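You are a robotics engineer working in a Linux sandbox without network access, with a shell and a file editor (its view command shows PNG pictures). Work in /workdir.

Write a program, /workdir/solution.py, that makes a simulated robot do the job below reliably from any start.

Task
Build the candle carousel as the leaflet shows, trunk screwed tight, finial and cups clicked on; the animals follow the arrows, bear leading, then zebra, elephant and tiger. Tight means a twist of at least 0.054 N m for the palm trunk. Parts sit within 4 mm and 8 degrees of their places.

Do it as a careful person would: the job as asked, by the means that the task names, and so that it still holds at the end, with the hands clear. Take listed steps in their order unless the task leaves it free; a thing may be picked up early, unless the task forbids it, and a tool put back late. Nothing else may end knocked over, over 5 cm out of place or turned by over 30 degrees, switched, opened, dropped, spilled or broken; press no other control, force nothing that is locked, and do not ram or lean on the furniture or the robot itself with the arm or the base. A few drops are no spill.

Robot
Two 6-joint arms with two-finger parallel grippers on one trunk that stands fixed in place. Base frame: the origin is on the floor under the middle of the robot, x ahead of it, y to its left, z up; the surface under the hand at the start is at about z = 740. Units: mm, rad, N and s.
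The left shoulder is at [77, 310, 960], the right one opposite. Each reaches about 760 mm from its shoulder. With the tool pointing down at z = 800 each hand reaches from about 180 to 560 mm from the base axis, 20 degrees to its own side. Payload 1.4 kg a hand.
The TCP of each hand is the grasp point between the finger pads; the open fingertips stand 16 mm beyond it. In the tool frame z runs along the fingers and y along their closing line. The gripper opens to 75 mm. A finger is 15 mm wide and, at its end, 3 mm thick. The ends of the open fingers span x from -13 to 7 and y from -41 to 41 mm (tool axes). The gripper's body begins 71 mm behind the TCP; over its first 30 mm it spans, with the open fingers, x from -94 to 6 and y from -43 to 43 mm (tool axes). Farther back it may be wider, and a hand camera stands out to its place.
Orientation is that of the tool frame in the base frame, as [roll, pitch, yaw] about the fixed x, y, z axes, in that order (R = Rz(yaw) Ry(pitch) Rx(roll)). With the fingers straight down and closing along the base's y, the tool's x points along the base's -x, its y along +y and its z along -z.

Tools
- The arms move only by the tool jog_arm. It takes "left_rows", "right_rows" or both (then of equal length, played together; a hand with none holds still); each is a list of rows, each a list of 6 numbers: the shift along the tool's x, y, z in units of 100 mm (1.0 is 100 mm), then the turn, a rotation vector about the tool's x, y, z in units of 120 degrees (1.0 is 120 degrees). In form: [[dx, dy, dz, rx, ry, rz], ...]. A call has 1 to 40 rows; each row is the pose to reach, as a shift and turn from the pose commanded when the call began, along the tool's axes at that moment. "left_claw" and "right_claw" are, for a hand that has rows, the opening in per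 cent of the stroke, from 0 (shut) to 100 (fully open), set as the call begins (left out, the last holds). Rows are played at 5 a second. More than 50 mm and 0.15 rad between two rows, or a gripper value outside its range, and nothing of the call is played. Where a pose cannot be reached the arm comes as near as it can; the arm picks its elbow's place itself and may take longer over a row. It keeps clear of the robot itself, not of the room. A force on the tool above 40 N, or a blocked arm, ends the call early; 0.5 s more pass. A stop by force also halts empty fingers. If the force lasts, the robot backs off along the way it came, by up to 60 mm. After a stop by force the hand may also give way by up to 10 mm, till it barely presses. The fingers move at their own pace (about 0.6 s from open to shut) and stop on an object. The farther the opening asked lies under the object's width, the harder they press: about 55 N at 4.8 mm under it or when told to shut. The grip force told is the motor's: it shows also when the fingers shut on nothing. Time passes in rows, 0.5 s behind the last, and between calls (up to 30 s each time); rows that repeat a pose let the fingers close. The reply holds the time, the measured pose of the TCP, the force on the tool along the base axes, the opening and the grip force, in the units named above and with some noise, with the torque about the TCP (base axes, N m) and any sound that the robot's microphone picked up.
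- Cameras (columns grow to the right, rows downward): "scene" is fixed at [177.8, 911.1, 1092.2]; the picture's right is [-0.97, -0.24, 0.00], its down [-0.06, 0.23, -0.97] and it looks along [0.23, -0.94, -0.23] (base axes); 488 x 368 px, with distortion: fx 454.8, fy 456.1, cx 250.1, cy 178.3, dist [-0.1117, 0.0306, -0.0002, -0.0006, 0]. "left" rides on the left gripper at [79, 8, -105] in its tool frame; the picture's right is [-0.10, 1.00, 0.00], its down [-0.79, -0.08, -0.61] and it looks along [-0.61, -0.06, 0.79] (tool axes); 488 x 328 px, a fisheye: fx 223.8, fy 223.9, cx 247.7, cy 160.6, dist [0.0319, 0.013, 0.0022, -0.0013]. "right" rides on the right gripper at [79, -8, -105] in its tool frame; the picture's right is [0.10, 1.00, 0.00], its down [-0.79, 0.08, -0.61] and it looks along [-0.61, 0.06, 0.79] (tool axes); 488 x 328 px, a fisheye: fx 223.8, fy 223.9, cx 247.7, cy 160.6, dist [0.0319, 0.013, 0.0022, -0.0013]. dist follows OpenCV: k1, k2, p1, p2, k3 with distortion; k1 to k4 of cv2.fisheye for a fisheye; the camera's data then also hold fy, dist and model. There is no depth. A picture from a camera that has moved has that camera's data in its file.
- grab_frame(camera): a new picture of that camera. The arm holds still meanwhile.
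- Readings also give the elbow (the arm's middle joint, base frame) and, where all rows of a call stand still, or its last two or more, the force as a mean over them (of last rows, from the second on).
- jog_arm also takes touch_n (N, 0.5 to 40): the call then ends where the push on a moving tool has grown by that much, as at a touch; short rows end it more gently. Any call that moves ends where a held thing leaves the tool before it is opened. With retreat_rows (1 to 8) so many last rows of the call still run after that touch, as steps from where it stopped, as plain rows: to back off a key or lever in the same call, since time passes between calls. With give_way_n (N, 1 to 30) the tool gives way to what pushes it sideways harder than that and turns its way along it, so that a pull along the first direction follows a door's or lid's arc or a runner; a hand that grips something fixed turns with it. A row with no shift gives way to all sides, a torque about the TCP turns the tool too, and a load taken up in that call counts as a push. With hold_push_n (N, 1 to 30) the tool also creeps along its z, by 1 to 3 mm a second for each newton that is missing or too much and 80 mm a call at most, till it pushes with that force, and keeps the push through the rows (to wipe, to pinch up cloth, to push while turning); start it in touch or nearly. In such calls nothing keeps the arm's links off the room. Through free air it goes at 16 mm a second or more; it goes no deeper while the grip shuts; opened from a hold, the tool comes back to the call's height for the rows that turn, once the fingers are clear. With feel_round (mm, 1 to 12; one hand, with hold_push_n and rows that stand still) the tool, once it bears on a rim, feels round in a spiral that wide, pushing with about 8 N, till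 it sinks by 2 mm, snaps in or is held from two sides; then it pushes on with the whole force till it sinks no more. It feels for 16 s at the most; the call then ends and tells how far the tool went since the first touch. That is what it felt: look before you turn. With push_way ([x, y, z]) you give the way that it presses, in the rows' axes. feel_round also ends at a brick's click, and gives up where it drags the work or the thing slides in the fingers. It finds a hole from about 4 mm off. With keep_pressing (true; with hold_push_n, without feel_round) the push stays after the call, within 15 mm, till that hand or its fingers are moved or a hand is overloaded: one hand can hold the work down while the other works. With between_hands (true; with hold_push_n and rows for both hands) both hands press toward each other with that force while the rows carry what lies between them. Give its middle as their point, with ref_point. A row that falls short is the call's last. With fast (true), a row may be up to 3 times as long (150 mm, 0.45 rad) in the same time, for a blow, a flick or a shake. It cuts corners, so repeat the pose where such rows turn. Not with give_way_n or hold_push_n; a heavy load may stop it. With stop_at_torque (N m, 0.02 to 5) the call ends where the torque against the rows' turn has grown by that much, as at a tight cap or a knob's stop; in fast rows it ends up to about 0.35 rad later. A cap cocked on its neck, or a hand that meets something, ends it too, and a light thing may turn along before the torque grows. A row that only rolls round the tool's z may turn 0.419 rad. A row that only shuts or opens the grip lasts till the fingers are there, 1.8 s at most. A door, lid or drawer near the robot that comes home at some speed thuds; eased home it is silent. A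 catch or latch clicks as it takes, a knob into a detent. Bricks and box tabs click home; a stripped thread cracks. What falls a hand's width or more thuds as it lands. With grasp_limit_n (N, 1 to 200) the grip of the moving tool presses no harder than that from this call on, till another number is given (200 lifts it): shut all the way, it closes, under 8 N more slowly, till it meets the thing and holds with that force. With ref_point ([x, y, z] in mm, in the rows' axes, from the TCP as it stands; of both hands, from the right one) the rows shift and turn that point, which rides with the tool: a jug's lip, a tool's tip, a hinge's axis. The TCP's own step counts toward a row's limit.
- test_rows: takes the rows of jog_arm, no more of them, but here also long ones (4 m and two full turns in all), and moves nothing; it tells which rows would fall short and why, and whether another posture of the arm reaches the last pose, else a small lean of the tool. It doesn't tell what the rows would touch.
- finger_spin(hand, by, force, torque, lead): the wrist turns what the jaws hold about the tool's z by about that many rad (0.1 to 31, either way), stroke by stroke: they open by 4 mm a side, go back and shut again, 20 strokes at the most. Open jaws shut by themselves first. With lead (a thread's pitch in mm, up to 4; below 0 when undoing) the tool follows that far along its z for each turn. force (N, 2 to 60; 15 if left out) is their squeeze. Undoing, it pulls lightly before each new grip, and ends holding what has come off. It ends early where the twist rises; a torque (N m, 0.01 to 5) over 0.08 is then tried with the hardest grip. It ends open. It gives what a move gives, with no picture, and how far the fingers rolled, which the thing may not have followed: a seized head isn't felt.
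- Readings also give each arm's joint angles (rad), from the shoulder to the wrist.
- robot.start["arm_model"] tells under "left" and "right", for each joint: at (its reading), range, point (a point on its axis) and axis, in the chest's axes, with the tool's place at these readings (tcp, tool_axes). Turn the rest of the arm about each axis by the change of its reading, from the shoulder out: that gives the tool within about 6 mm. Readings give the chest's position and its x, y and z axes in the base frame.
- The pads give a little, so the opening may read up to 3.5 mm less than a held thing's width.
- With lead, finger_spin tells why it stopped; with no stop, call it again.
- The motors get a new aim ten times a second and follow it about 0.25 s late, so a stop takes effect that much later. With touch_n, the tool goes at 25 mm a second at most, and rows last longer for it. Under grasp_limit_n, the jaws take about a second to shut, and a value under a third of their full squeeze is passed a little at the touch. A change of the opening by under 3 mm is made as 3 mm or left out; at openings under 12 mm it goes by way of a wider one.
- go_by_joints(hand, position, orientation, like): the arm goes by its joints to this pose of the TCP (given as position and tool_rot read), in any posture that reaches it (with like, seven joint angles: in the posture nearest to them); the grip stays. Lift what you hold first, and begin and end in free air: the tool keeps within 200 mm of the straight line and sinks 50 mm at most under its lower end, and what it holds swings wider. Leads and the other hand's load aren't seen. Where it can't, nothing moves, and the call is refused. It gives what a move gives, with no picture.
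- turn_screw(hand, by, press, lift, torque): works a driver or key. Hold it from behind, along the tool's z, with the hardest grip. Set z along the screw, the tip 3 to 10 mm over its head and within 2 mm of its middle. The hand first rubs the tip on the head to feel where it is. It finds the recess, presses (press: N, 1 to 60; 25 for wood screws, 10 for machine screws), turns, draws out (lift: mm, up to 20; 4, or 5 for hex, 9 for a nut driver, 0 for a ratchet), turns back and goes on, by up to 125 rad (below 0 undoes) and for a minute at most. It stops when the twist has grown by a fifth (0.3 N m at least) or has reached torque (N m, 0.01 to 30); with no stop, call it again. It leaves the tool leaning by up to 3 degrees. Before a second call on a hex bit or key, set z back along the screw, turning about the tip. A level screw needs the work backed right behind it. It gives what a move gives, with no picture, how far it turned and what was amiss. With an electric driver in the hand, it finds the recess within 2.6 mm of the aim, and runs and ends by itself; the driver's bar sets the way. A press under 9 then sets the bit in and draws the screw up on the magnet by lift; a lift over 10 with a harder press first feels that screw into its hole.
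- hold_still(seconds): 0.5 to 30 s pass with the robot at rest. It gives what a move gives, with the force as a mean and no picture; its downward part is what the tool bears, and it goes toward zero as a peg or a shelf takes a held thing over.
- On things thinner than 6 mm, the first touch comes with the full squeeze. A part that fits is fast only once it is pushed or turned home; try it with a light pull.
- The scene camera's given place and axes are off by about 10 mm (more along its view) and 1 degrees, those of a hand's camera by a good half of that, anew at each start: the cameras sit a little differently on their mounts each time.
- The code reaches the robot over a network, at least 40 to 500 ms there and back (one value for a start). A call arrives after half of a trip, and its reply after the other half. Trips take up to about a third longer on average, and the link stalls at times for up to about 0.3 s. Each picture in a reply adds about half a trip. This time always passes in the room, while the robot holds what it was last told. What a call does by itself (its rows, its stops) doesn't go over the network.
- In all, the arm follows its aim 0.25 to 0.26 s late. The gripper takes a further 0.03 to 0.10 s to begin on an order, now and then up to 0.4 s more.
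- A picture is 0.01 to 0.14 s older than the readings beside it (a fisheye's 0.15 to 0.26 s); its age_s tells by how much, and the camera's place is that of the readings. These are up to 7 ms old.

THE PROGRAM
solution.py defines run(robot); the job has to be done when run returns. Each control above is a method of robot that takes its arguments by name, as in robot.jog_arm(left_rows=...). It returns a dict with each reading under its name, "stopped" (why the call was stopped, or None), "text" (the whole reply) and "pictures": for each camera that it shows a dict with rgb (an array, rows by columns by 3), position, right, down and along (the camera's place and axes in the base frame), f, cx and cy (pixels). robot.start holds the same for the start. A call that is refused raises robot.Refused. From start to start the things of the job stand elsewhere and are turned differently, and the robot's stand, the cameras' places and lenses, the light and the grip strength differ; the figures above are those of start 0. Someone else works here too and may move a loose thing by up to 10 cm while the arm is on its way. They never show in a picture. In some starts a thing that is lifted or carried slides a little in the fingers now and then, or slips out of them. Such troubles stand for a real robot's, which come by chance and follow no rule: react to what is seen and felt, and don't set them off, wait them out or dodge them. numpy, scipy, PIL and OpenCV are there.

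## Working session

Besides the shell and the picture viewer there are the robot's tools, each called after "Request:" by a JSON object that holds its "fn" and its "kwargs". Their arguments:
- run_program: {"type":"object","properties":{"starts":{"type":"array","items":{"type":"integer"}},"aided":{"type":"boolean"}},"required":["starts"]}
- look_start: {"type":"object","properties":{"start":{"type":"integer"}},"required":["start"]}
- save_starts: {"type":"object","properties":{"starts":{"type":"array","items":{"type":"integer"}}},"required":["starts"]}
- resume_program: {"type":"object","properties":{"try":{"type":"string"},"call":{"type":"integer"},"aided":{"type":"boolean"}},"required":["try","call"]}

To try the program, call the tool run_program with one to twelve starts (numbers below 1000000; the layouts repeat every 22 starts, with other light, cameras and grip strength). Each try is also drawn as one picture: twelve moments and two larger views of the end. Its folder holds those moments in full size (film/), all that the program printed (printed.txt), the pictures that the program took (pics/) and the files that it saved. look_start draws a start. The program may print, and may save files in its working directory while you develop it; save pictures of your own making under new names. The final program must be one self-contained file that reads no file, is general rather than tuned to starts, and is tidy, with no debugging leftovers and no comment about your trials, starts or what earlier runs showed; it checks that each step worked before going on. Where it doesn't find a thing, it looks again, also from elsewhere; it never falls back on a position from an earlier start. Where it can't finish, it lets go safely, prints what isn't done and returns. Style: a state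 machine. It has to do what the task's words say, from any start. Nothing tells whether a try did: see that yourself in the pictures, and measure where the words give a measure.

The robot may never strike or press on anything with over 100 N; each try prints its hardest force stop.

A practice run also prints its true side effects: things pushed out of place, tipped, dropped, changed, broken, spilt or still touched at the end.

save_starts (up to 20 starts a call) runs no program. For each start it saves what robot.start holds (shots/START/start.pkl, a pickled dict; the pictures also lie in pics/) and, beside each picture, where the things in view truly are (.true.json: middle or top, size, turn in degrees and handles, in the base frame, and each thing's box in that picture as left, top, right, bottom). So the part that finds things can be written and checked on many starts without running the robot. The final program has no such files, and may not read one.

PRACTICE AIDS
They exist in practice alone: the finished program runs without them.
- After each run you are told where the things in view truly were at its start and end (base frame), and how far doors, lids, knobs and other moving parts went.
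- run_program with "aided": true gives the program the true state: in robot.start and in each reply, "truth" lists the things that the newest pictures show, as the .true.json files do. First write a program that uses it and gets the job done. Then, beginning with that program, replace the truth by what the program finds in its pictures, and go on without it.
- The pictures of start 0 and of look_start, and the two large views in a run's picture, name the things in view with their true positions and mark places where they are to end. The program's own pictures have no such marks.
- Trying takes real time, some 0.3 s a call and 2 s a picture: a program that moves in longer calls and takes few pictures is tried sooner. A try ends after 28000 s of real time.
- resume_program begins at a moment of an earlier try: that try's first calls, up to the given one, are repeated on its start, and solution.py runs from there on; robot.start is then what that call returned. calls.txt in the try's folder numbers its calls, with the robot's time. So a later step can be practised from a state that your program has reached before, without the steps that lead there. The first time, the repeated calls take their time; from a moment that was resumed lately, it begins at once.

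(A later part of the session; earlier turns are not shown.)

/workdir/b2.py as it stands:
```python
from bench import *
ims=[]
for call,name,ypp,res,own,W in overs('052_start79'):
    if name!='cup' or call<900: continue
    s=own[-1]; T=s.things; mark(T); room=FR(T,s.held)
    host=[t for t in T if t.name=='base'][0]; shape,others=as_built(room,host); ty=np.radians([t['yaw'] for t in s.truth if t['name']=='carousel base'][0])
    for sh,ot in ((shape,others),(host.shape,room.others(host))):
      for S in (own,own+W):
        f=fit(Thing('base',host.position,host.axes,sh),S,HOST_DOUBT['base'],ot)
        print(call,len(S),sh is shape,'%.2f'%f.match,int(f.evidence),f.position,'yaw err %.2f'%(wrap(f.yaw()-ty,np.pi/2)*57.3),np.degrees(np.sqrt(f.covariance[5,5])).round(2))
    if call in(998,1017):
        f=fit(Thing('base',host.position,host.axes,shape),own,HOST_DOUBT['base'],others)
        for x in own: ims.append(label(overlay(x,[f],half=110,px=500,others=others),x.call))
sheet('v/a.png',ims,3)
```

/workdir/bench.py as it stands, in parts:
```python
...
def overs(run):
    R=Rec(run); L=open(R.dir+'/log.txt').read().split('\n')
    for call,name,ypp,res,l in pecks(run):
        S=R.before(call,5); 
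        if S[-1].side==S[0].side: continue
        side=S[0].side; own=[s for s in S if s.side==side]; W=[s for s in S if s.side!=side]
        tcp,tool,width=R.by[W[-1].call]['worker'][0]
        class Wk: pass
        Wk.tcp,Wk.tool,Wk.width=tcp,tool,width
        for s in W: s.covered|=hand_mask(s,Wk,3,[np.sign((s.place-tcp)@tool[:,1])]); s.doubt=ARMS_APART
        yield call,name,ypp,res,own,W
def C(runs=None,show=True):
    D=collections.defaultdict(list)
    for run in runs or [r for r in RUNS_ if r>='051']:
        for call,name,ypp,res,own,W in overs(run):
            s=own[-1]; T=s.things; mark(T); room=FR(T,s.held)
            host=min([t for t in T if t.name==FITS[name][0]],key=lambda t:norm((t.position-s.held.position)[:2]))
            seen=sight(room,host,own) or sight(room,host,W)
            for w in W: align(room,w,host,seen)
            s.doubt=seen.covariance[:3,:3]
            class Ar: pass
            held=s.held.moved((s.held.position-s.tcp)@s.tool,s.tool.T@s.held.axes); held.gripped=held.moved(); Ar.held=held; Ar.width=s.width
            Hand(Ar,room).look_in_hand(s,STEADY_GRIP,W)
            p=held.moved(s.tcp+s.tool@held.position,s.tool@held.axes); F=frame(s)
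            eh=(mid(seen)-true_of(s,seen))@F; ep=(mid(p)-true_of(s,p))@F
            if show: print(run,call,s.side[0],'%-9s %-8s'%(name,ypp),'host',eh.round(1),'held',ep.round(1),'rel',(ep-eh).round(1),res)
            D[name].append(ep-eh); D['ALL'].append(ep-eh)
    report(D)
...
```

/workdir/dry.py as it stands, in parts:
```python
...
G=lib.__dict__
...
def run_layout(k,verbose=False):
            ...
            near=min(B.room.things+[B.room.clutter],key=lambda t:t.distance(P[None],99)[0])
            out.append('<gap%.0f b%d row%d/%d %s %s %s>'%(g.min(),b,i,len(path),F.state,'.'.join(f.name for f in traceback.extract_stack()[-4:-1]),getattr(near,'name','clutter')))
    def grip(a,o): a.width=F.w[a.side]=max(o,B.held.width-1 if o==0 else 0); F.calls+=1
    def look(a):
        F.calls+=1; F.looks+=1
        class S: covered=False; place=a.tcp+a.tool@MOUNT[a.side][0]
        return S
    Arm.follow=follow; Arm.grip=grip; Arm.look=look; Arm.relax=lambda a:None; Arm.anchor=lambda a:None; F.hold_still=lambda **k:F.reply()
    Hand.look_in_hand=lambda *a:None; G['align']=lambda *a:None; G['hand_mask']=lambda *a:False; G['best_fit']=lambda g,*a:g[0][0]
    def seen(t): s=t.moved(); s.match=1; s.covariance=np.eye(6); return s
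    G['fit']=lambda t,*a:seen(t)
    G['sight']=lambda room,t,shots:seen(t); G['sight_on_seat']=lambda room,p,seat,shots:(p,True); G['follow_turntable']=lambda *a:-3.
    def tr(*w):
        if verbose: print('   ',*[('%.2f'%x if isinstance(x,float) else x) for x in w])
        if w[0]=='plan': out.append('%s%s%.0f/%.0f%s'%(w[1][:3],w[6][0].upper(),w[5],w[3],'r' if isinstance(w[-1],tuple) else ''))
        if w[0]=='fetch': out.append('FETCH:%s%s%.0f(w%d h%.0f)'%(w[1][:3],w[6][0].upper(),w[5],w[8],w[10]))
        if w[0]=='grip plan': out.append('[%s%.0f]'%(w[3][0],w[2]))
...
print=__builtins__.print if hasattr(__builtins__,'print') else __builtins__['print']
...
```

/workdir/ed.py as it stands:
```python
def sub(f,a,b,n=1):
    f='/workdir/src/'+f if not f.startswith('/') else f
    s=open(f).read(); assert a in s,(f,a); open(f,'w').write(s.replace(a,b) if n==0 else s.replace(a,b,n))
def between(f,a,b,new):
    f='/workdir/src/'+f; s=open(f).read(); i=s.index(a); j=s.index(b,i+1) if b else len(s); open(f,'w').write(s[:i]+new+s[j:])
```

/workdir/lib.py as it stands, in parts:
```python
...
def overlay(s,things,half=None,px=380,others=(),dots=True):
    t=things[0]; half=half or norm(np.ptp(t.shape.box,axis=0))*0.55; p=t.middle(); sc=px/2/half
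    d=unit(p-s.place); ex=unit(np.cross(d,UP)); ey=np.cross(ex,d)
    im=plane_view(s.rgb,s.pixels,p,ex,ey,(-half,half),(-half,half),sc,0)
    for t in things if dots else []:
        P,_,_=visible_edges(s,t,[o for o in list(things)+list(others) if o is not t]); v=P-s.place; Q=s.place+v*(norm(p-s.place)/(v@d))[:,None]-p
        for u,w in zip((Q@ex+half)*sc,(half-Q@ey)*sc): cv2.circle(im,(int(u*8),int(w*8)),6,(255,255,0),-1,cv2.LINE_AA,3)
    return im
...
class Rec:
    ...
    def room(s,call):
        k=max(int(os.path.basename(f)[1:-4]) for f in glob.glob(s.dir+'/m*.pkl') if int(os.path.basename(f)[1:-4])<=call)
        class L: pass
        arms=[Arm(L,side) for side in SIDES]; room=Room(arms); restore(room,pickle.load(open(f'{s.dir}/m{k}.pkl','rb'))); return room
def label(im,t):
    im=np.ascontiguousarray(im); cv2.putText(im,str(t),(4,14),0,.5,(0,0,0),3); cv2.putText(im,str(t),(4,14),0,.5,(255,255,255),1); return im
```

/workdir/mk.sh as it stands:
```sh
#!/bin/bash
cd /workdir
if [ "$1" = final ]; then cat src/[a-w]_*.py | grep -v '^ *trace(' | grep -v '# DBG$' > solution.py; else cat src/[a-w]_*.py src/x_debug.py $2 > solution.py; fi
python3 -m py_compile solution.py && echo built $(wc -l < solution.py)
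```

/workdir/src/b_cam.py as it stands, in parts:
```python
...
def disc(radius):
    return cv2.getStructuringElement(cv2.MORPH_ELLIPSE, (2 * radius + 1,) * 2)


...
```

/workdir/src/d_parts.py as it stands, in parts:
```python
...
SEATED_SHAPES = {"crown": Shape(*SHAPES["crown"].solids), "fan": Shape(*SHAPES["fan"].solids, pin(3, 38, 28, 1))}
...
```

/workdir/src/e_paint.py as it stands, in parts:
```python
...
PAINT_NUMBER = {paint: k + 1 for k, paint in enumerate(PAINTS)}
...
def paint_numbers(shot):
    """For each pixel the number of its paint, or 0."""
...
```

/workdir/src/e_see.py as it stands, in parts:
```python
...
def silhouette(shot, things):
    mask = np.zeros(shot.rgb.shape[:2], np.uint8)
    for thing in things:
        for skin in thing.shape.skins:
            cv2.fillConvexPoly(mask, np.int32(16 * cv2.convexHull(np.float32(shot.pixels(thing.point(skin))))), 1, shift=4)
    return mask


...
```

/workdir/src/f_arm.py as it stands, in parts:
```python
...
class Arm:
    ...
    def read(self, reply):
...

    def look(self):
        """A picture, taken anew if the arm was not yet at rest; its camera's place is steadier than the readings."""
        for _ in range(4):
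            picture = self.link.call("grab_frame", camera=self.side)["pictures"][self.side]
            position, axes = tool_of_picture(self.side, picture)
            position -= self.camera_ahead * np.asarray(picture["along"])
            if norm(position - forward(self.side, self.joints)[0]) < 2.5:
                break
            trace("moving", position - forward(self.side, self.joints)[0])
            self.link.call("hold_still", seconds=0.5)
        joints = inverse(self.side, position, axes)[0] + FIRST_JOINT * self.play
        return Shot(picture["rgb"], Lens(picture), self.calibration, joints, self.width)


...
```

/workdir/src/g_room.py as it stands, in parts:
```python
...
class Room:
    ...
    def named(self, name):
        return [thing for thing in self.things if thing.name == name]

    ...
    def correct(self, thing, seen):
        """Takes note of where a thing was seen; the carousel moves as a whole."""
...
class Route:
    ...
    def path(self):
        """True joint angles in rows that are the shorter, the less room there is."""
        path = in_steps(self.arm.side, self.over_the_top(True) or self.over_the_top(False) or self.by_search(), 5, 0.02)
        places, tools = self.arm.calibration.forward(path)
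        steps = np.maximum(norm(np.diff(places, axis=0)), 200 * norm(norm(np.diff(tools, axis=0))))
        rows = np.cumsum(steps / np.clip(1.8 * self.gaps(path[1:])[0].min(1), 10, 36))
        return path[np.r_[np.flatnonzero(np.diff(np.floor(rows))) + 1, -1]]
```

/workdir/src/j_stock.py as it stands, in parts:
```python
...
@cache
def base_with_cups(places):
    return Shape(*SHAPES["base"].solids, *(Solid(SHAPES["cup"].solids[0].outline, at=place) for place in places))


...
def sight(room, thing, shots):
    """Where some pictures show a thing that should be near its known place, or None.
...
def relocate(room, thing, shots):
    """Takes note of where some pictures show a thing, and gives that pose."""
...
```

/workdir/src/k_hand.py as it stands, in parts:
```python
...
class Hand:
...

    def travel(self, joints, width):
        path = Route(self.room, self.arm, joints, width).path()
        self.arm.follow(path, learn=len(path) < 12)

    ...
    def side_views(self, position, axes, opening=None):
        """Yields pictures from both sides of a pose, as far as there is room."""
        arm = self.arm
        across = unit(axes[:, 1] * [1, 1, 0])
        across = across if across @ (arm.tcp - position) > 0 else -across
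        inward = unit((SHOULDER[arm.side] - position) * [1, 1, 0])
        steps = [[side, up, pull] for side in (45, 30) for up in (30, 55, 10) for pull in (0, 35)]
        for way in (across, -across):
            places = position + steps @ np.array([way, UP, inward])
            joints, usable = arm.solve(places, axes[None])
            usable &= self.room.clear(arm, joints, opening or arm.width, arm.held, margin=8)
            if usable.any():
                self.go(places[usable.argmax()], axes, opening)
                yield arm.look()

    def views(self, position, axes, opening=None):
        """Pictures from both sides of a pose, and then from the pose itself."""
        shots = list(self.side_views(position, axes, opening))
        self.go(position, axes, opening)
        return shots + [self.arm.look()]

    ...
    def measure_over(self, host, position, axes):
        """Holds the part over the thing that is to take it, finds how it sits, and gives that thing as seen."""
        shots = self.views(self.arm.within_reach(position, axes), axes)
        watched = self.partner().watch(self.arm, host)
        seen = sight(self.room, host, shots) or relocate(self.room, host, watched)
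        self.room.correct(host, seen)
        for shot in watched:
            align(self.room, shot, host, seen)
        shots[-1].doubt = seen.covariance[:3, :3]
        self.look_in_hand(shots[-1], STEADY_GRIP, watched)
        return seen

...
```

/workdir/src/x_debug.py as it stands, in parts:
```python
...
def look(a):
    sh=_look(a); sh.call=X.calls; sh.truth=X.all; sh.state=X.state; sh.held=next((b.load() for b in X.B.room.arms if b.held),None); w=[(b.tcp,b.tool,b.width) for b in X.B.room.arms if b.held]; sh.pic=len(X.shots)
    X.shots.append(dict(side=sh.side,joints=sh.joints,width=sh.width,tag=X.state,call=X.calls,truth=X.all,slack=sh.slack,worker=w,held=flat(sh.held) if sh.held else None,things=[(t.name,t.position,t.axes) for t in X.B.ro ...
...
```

View /workdir/v/a.png

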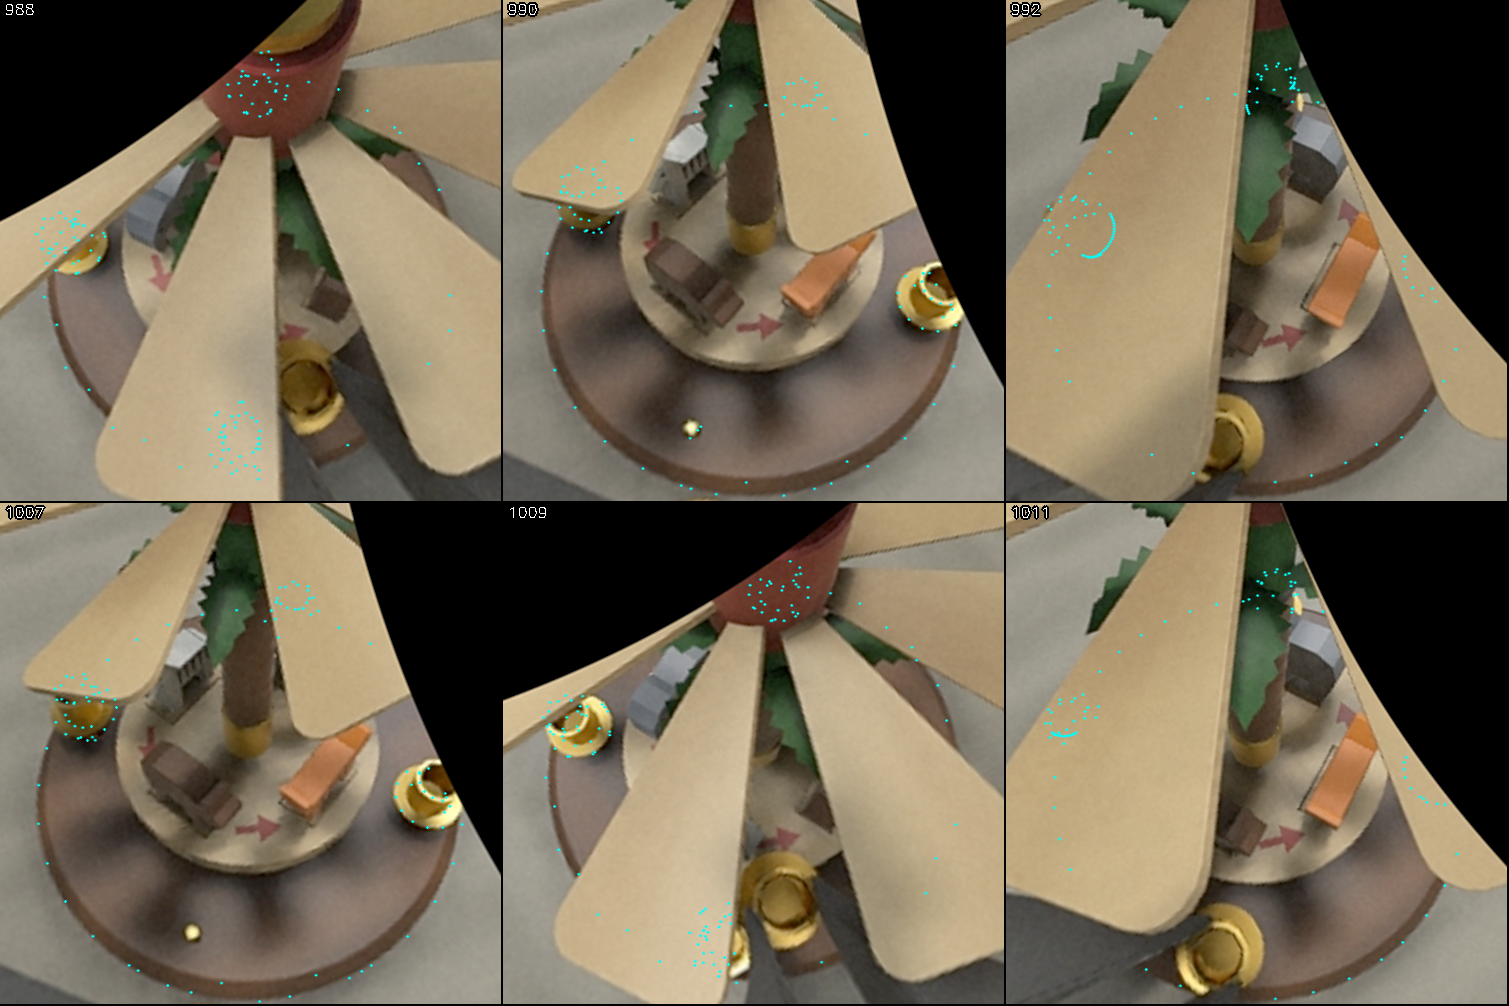

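```bash
cd /workdir; export OMP_NUM_THREADS=1; python3 - <<'E'
from ed import *
sub('j_stock.py','''@cache
def base_with_cups''','''def blade_mask(shot, fan):
    """The pixels of a picture that the blades of the seated fan cover, however it has turned."""
    pine = (paint_numbers(shot) == PAINT_NUMBER["pine"]).astype(np.uint8) & silhouette(shot, [fan])
    return cv2.dilate(cv2.morphologyEx(pine, cv2.MORPH_OPEN, disc(1)), disc(3)) > 0


@cache
def base_with_cups''')
s=open('src/k_hand.py').read()
s=s.replace('self.arm.look()','self.look()').replace('arm.look()','self.look()')
open('src/k_hand.py','w').write(s)
sub('k_hand.py','''    def travel(self''','''    def look(self):
        shot = self.arm.look()
        for finial in self.room.named("finial"):
            if finial.fast:
                shot.covered |= blade_mask(shot, finial.seat.host)
        return shot

    def travel(self''')
sub('k_hand.py','''        seen = sight(self.room, host, shots) or relocate(self.room, host, watched)
        self.room.correct(host, seen)
''','''        seen = relocate(self.room, host, shots + watched)
''')
sub('/workdir/bench.py','''seen=sight(room,host,own) or sight(room,host,W)''','''seen=sight(room,host,own+W)''')
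sub('/workdir/bench.py','''        yield call,name,ypp,res,own,W''','''        if name in('cup','candle'):
            fan=[t for t in S[-1].things if t.name=='fan'][0]; fan.shape=SEATED_SHAPES['fan']
            for s in S: s.covered|=blade_mask(s,fan)
        yield call,name,ypp,res,own,W''')
sub('/workdir/b2.py',"for x in own: ims.append(label(overlay(x,[f],half=110,px=500,others=others),x.call))","for x in own: im=x.rgb[...,::-1].copy(); im[x.covered]//=3; ims.append(label(im,x.call))")
E
python3 b2.py; python3 bench.py C
```

```text
935 3 True 0.75 395 [ 478.17 -213.7   740.44] yaw err -0.02 0.05
935 5 True 0.73 637 [ 478.27 -213.73  740.48] yaw err -0.10 0.05
935 3 False 0.82 302 [ 478.24 -213.51  740.22] yaw err -0.31 0.13
935 5 False 0.75 481 [ 478.26 -213.54  740.27] yaw err -0.29 0.12
998 3 True 0.55 302 [ 479.14 -215.65  739.91] yaw err 0.27 0.07
998 5 True 0.57 483 [ 479.71 -215.56  740.09] yaw err 0.24 0.06
998 3 False 0.80 218 [ 479.64 -215.83  739.9 ] yaw err 0.25 0.29
998 5 False 0.68 370 [ 479.52 -215.58  740.02] yaw err 0.23 0.26
1017 3 True 0.65 277 [ 478.69 -215.5   739.9 ] yaw err 0.09 0.08
1017 5 True 0.61 486 [ 478.87 -215.23  740.08] yaw err 0.01 0.07
1017 3 False 0.79 146 [ 478.48 -216.03  739.84] yaw err -1.85 1.71
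1017 5 False 0.74 331 [ 478.83 -215.33  739.99] yaw err -0.69 0.58
1036 3 True 0.59 281 [ 478.88 -215.1   740.36] yaw err 0.14 0.07
1036 5 True 0.59 489 [ 479.21 -215.2   740.3 ] yaw err 0.30 0.06
1036 3 False 0.74 194 [ 478.93 -215.47  740.2 ] yaw err -1.47 0.28
1036 5 False 0.65 336 [ 478.95 -215.38  740.03] yaw err -1.51 0.27
== C
052_start74 90 r collar    29/12    host [-1.  -0.1  0.3] held [ 0.1 -1.2 -0.6] rel [ 1.  -1.1 -0.9] IN
052_start74 130 r turntable 61/25    host [-0.9  0.2  0.2] held [-0.8  0.5  0.6] rel [0.1 0.3 0.4] IN
052_start79 89 r collar    9/41     host [-3.1  2.3  0.3] held [-2.2  1.4  0.3] rel [ 0.9 -0.9  0. ] IN
052_start79 130 r turntable 37/25    host [-1.1  3.   0.2] held [-1.3  1.3  0.5] rel [-0.1 -1.7  0.3] IN
052_start79 169 r bear      56/17    host [-1.2  3.4  0.9] held [-1.7  2.6  0.8] rel [-0.6 -0.8 -0.1] IN
052_start79 210 r zebra     -35/9    host [-2.  -0.8  0.9] held [-1.9  0.5  1.2] rel [0.1 1.2 0.3] MISS
052_start79 229 r zebra     -35/9    host [-2.3 -0.7  1. ] held [-2.5  0.1  1.9] rel [-0.2  0.8  0.9] IN
052_start79 292 r elephant  54/4     host [-1.3  3.8  1.1] held [-1.   2.9  1.9] rel [ 0.2 -0.9  0.8] IN
052_start79 333 r tiger     -35/34   host [-3.4 -0.   1.1] held [-3.5 -0.1  1.3] rel [-0.1 -0.1  0.2] IN
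052_start79 372 r trunk     13/45    host [-2.7  2.1  0.7] held [-2.4  0.8 -0.4] rel [ 0.3 -1.3 -1.1] MISS
052_start79 389 r trunk     16/44    host [-3.   2.   1.3] held [-3.3  0.8  0.8] rel [-0.2 -1.1 -0.5] IN
052_start79 539 r crown     10/20    host [-3.5  1.5  0.7] held [-2.4  1.2  0.1] rel [ 1.1 -0.3 -0.6] IN
052_start79 598 r fan       10/25    host [-3.1  1.8  0.1] held [-2.5  1.3  0.5] rel [ 0.6 -0.5  0.3] IN
052_start79 663 l finial    -50/86   host [-3.3 -1.9  0.4] held [-2.5 -4.1  1.4] rel [ 0.8 -2.1  0.9] IN
052_start79 727 l cup       -49/60   host [-1.6 -1.9  0.4] held [-1.8 -1.1  0.6] rel [-0.2  0.8  0.2] MISS
052_start79 746 l cup       -20/60   host [-2.3 -1.5  0.8] held [-2.5 -1.2  2. ] rel [-0.1  0.3  1.2] MISS
052_start79 765 l cup       -20/63   host [-2.3 -1.   0.4] held [-1.1 -1.3  1.1] rel [ 1.2 -0.4  0.7] MISS
052_start79 781 l cup       -20/62   host [-3.  -0.9  0.3] held [-2.8 -0.7  0.8] rel [0.3 0.3 0.6] IN
052_start79 843 r cup       39/54    host [-3.1  2.3  0.1] held [nan nan nan] rel [nan nan nan] IN
052_start79 935 r cup       120/-33  host [3.5 3.4 0.5] held [nan nan nan] rel [nan nan nan] IN
052_start79 998 r cup       -101/-25 host [ 2.  -1.9  0.1] held [nan nan nan] rel [nan nan nan] MISS
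052_start79 1017 r cup       -101/-24 host [ 1.8 -2.8  0.1] held [nan nan nan] rel [nan nan nan] MISS
052_start79 1036 r cup       -99/-26  host [ 1.8 -2.5  0.3] held [nan nan nan] rel [nan nan nan] IN
052_start79 1100 l candle    -49/55   host [-1.6 -1.5  0.5] held [-2.1 -2.6  1. ] rel [-0.6 -1.1  0.5] IN
collar                 n  2 mean [ 0.94 -1.01 -0.45] rms [0.95 1.01 0.64] max [1.  1.1 0.9]
ALL                    n 19 mean [ 0.05 -0.55  0.31] rms [0.59 0.99 0.66] max [1.2 2.1 1.2]
turntable              n  2 mean [-0.04 -0.66  0.37] rms [0.1  1.19 0.37] max [0.1 1.7 0.4]
bear                   n  1 mean [-0.58 -0.78 -0.11] rms [0.58 0.78 0.11] max [0.6 0.8 0.1]
zebra                  n  2 mean [-0.1   1.02  0.6 ] rms [0.18 1.03 0.67] max [0.2 1.2 0.9]
elephant               n  1 mean [ 0.25 -0.88  0.83] rms [0.25 0.88 0.83] max [0.2 0.9 0.8]
tiger                  n  1 mean [-0.13 -0.14  0.19] rms [0.13 0.14 0.19] max [0.1 0.1 0.2]
trunk                  n  2 mean [ 0.05 -1.21 -0.8 ] rms [0.29 1.21 0.85] max [0.3 1.3 1.1]
crown                  n  1 mean [ 1.09 -0.25 -0.6 ] rms [1.09 0.25 0.6 ] max [1.1 0.3 0.6]
fan                    n  1 mean [ 0.63 -0.55  0.31] rms [0.63 0.55 0.31] max [0.6 0.5 0.3]
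finial                 n  1 mean [ 0.79 -2.14  0.93] rms [0.79 2.14 0.93] max [0.8 2.1 0.9]
cup                    n  4 mean [0.06 0.28 0.66] rms [0.62 0.49 0.78] max [1.2 0.8 1.2]
candle                 n  1 mean [-0.58 -1.14  0.53] rms [0.58 1.14 0.53] max [0.6 1.1 0.5]
```

View /workdir/v/a.png

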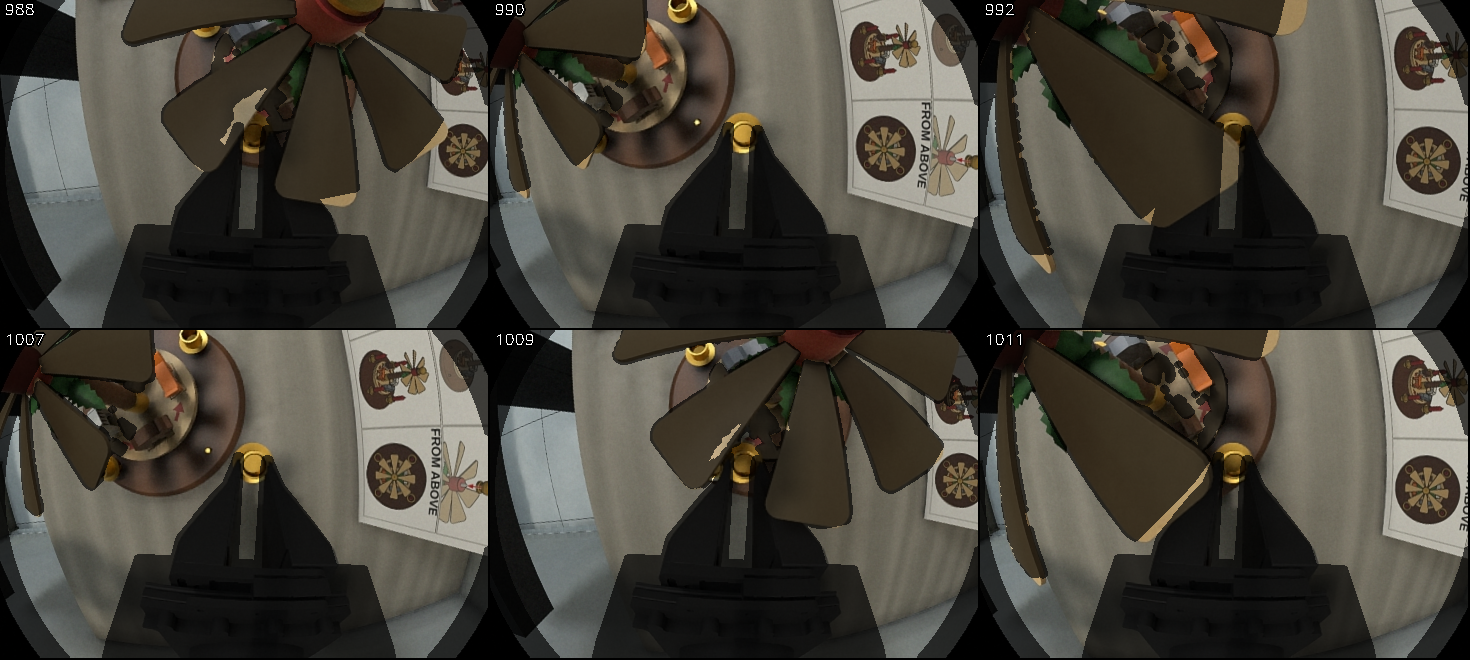

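```bash
cd /workdir; for r in runs/048_* runs/052_*; do python3 - "$r" <<'E'
import sys,os,glob,time
r=sys.argv[1]; F=sorted(glob.glob(r+'/s*.npy'),key=os.path.getmtime)
f=lambda x:time.strftime('%H:%M:%S',time.gmtime(os.path.getmtime(x)))
print(r,f(F[0]),f(F[-1]),f(r+'/calls.txt'),len(F),open(r+'/calls.txt').read().strip().split('\n')[-1])
E
done; python3 - <<'E'
from ed import *
sub('/workdir/dry.py',"G['hand_mask']=lambda *a:False;","G['hand_mask']=G['blade_mask']=lambda *a:False;")
E
export OMP_NUM_THREADS=1; timeout 200 python3 dry.py 14 | cut -c1-900; ./mk.sh dbg
```

```text
runs/048_start67 06:40:49 06:51:54 00:00:00 91 292 471.9 s go_by_joints
runs/048_start69 06:40:03 06:52:02 00:00:00 97 321 458.6 s go_by_joints
runs/048_start71 06:40:52 07:21:44 00:00:00 364 1139 1545.5 s go_by_joints
runs/048_start72 06:40:03 07:02:31 00:00:00 195 534 1033.8 s go_by_joints
runs/048_start73 06:40:02 07:15:52 00:00:00 345 1077 1388.9 s go_by_joints
runs/048_start74 06:40:24 07:15:51 00:00:00 297 1041 1310.9 s go_by_joints
runs/048_start76 06:40:28 07:34:41 00:00:00 466 1701 1977.1 s go_by_joints
runs/048_start79 06:40:26 07:16:34 00:00:00 302 1062 1360.2 s go_by_joints
runs/048_start83 06:40:02 06:53:28 00:00:00 118 446 510.7 s go_by_joints
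runs/048_start84 06:40:27 06:51:30 00:00:00 97 308 446.0 s go_by_joints
runs/052_start74 08:13:55 08:20:01 00:00:00 61 185 341.2 s go_by_joints
runs/052_start79 08:13:59 08:58:22 00:00:00 342 1147 1823.1 s go_by_joints
L14 37s c742 r2543 p251 colR2/3 turR1/2 beaR1/14 zebR0/1 eleR0/1 tigL2/10r tigR1/2 truR0/0 croR2/3 fanR2/3 FETCH:finL3(w30 h4) finL3/4 [r1] cupR2/4 (39/55) [r3] cupR2/6 (-40/50) [r3] cupR2/5 (119/-34) [r4] cupR4/7 (-100/-24) [r4] canL1/1 (-50/54) canR0/1 (29/60) canR1/3 (-100/-29) canL1/3 (-90/64) ***the carousel is built*** | watch n38 [[219, 280, 350], [6, 16, 21], [11, 35, 75]] search n17 max1s
built 2672
```

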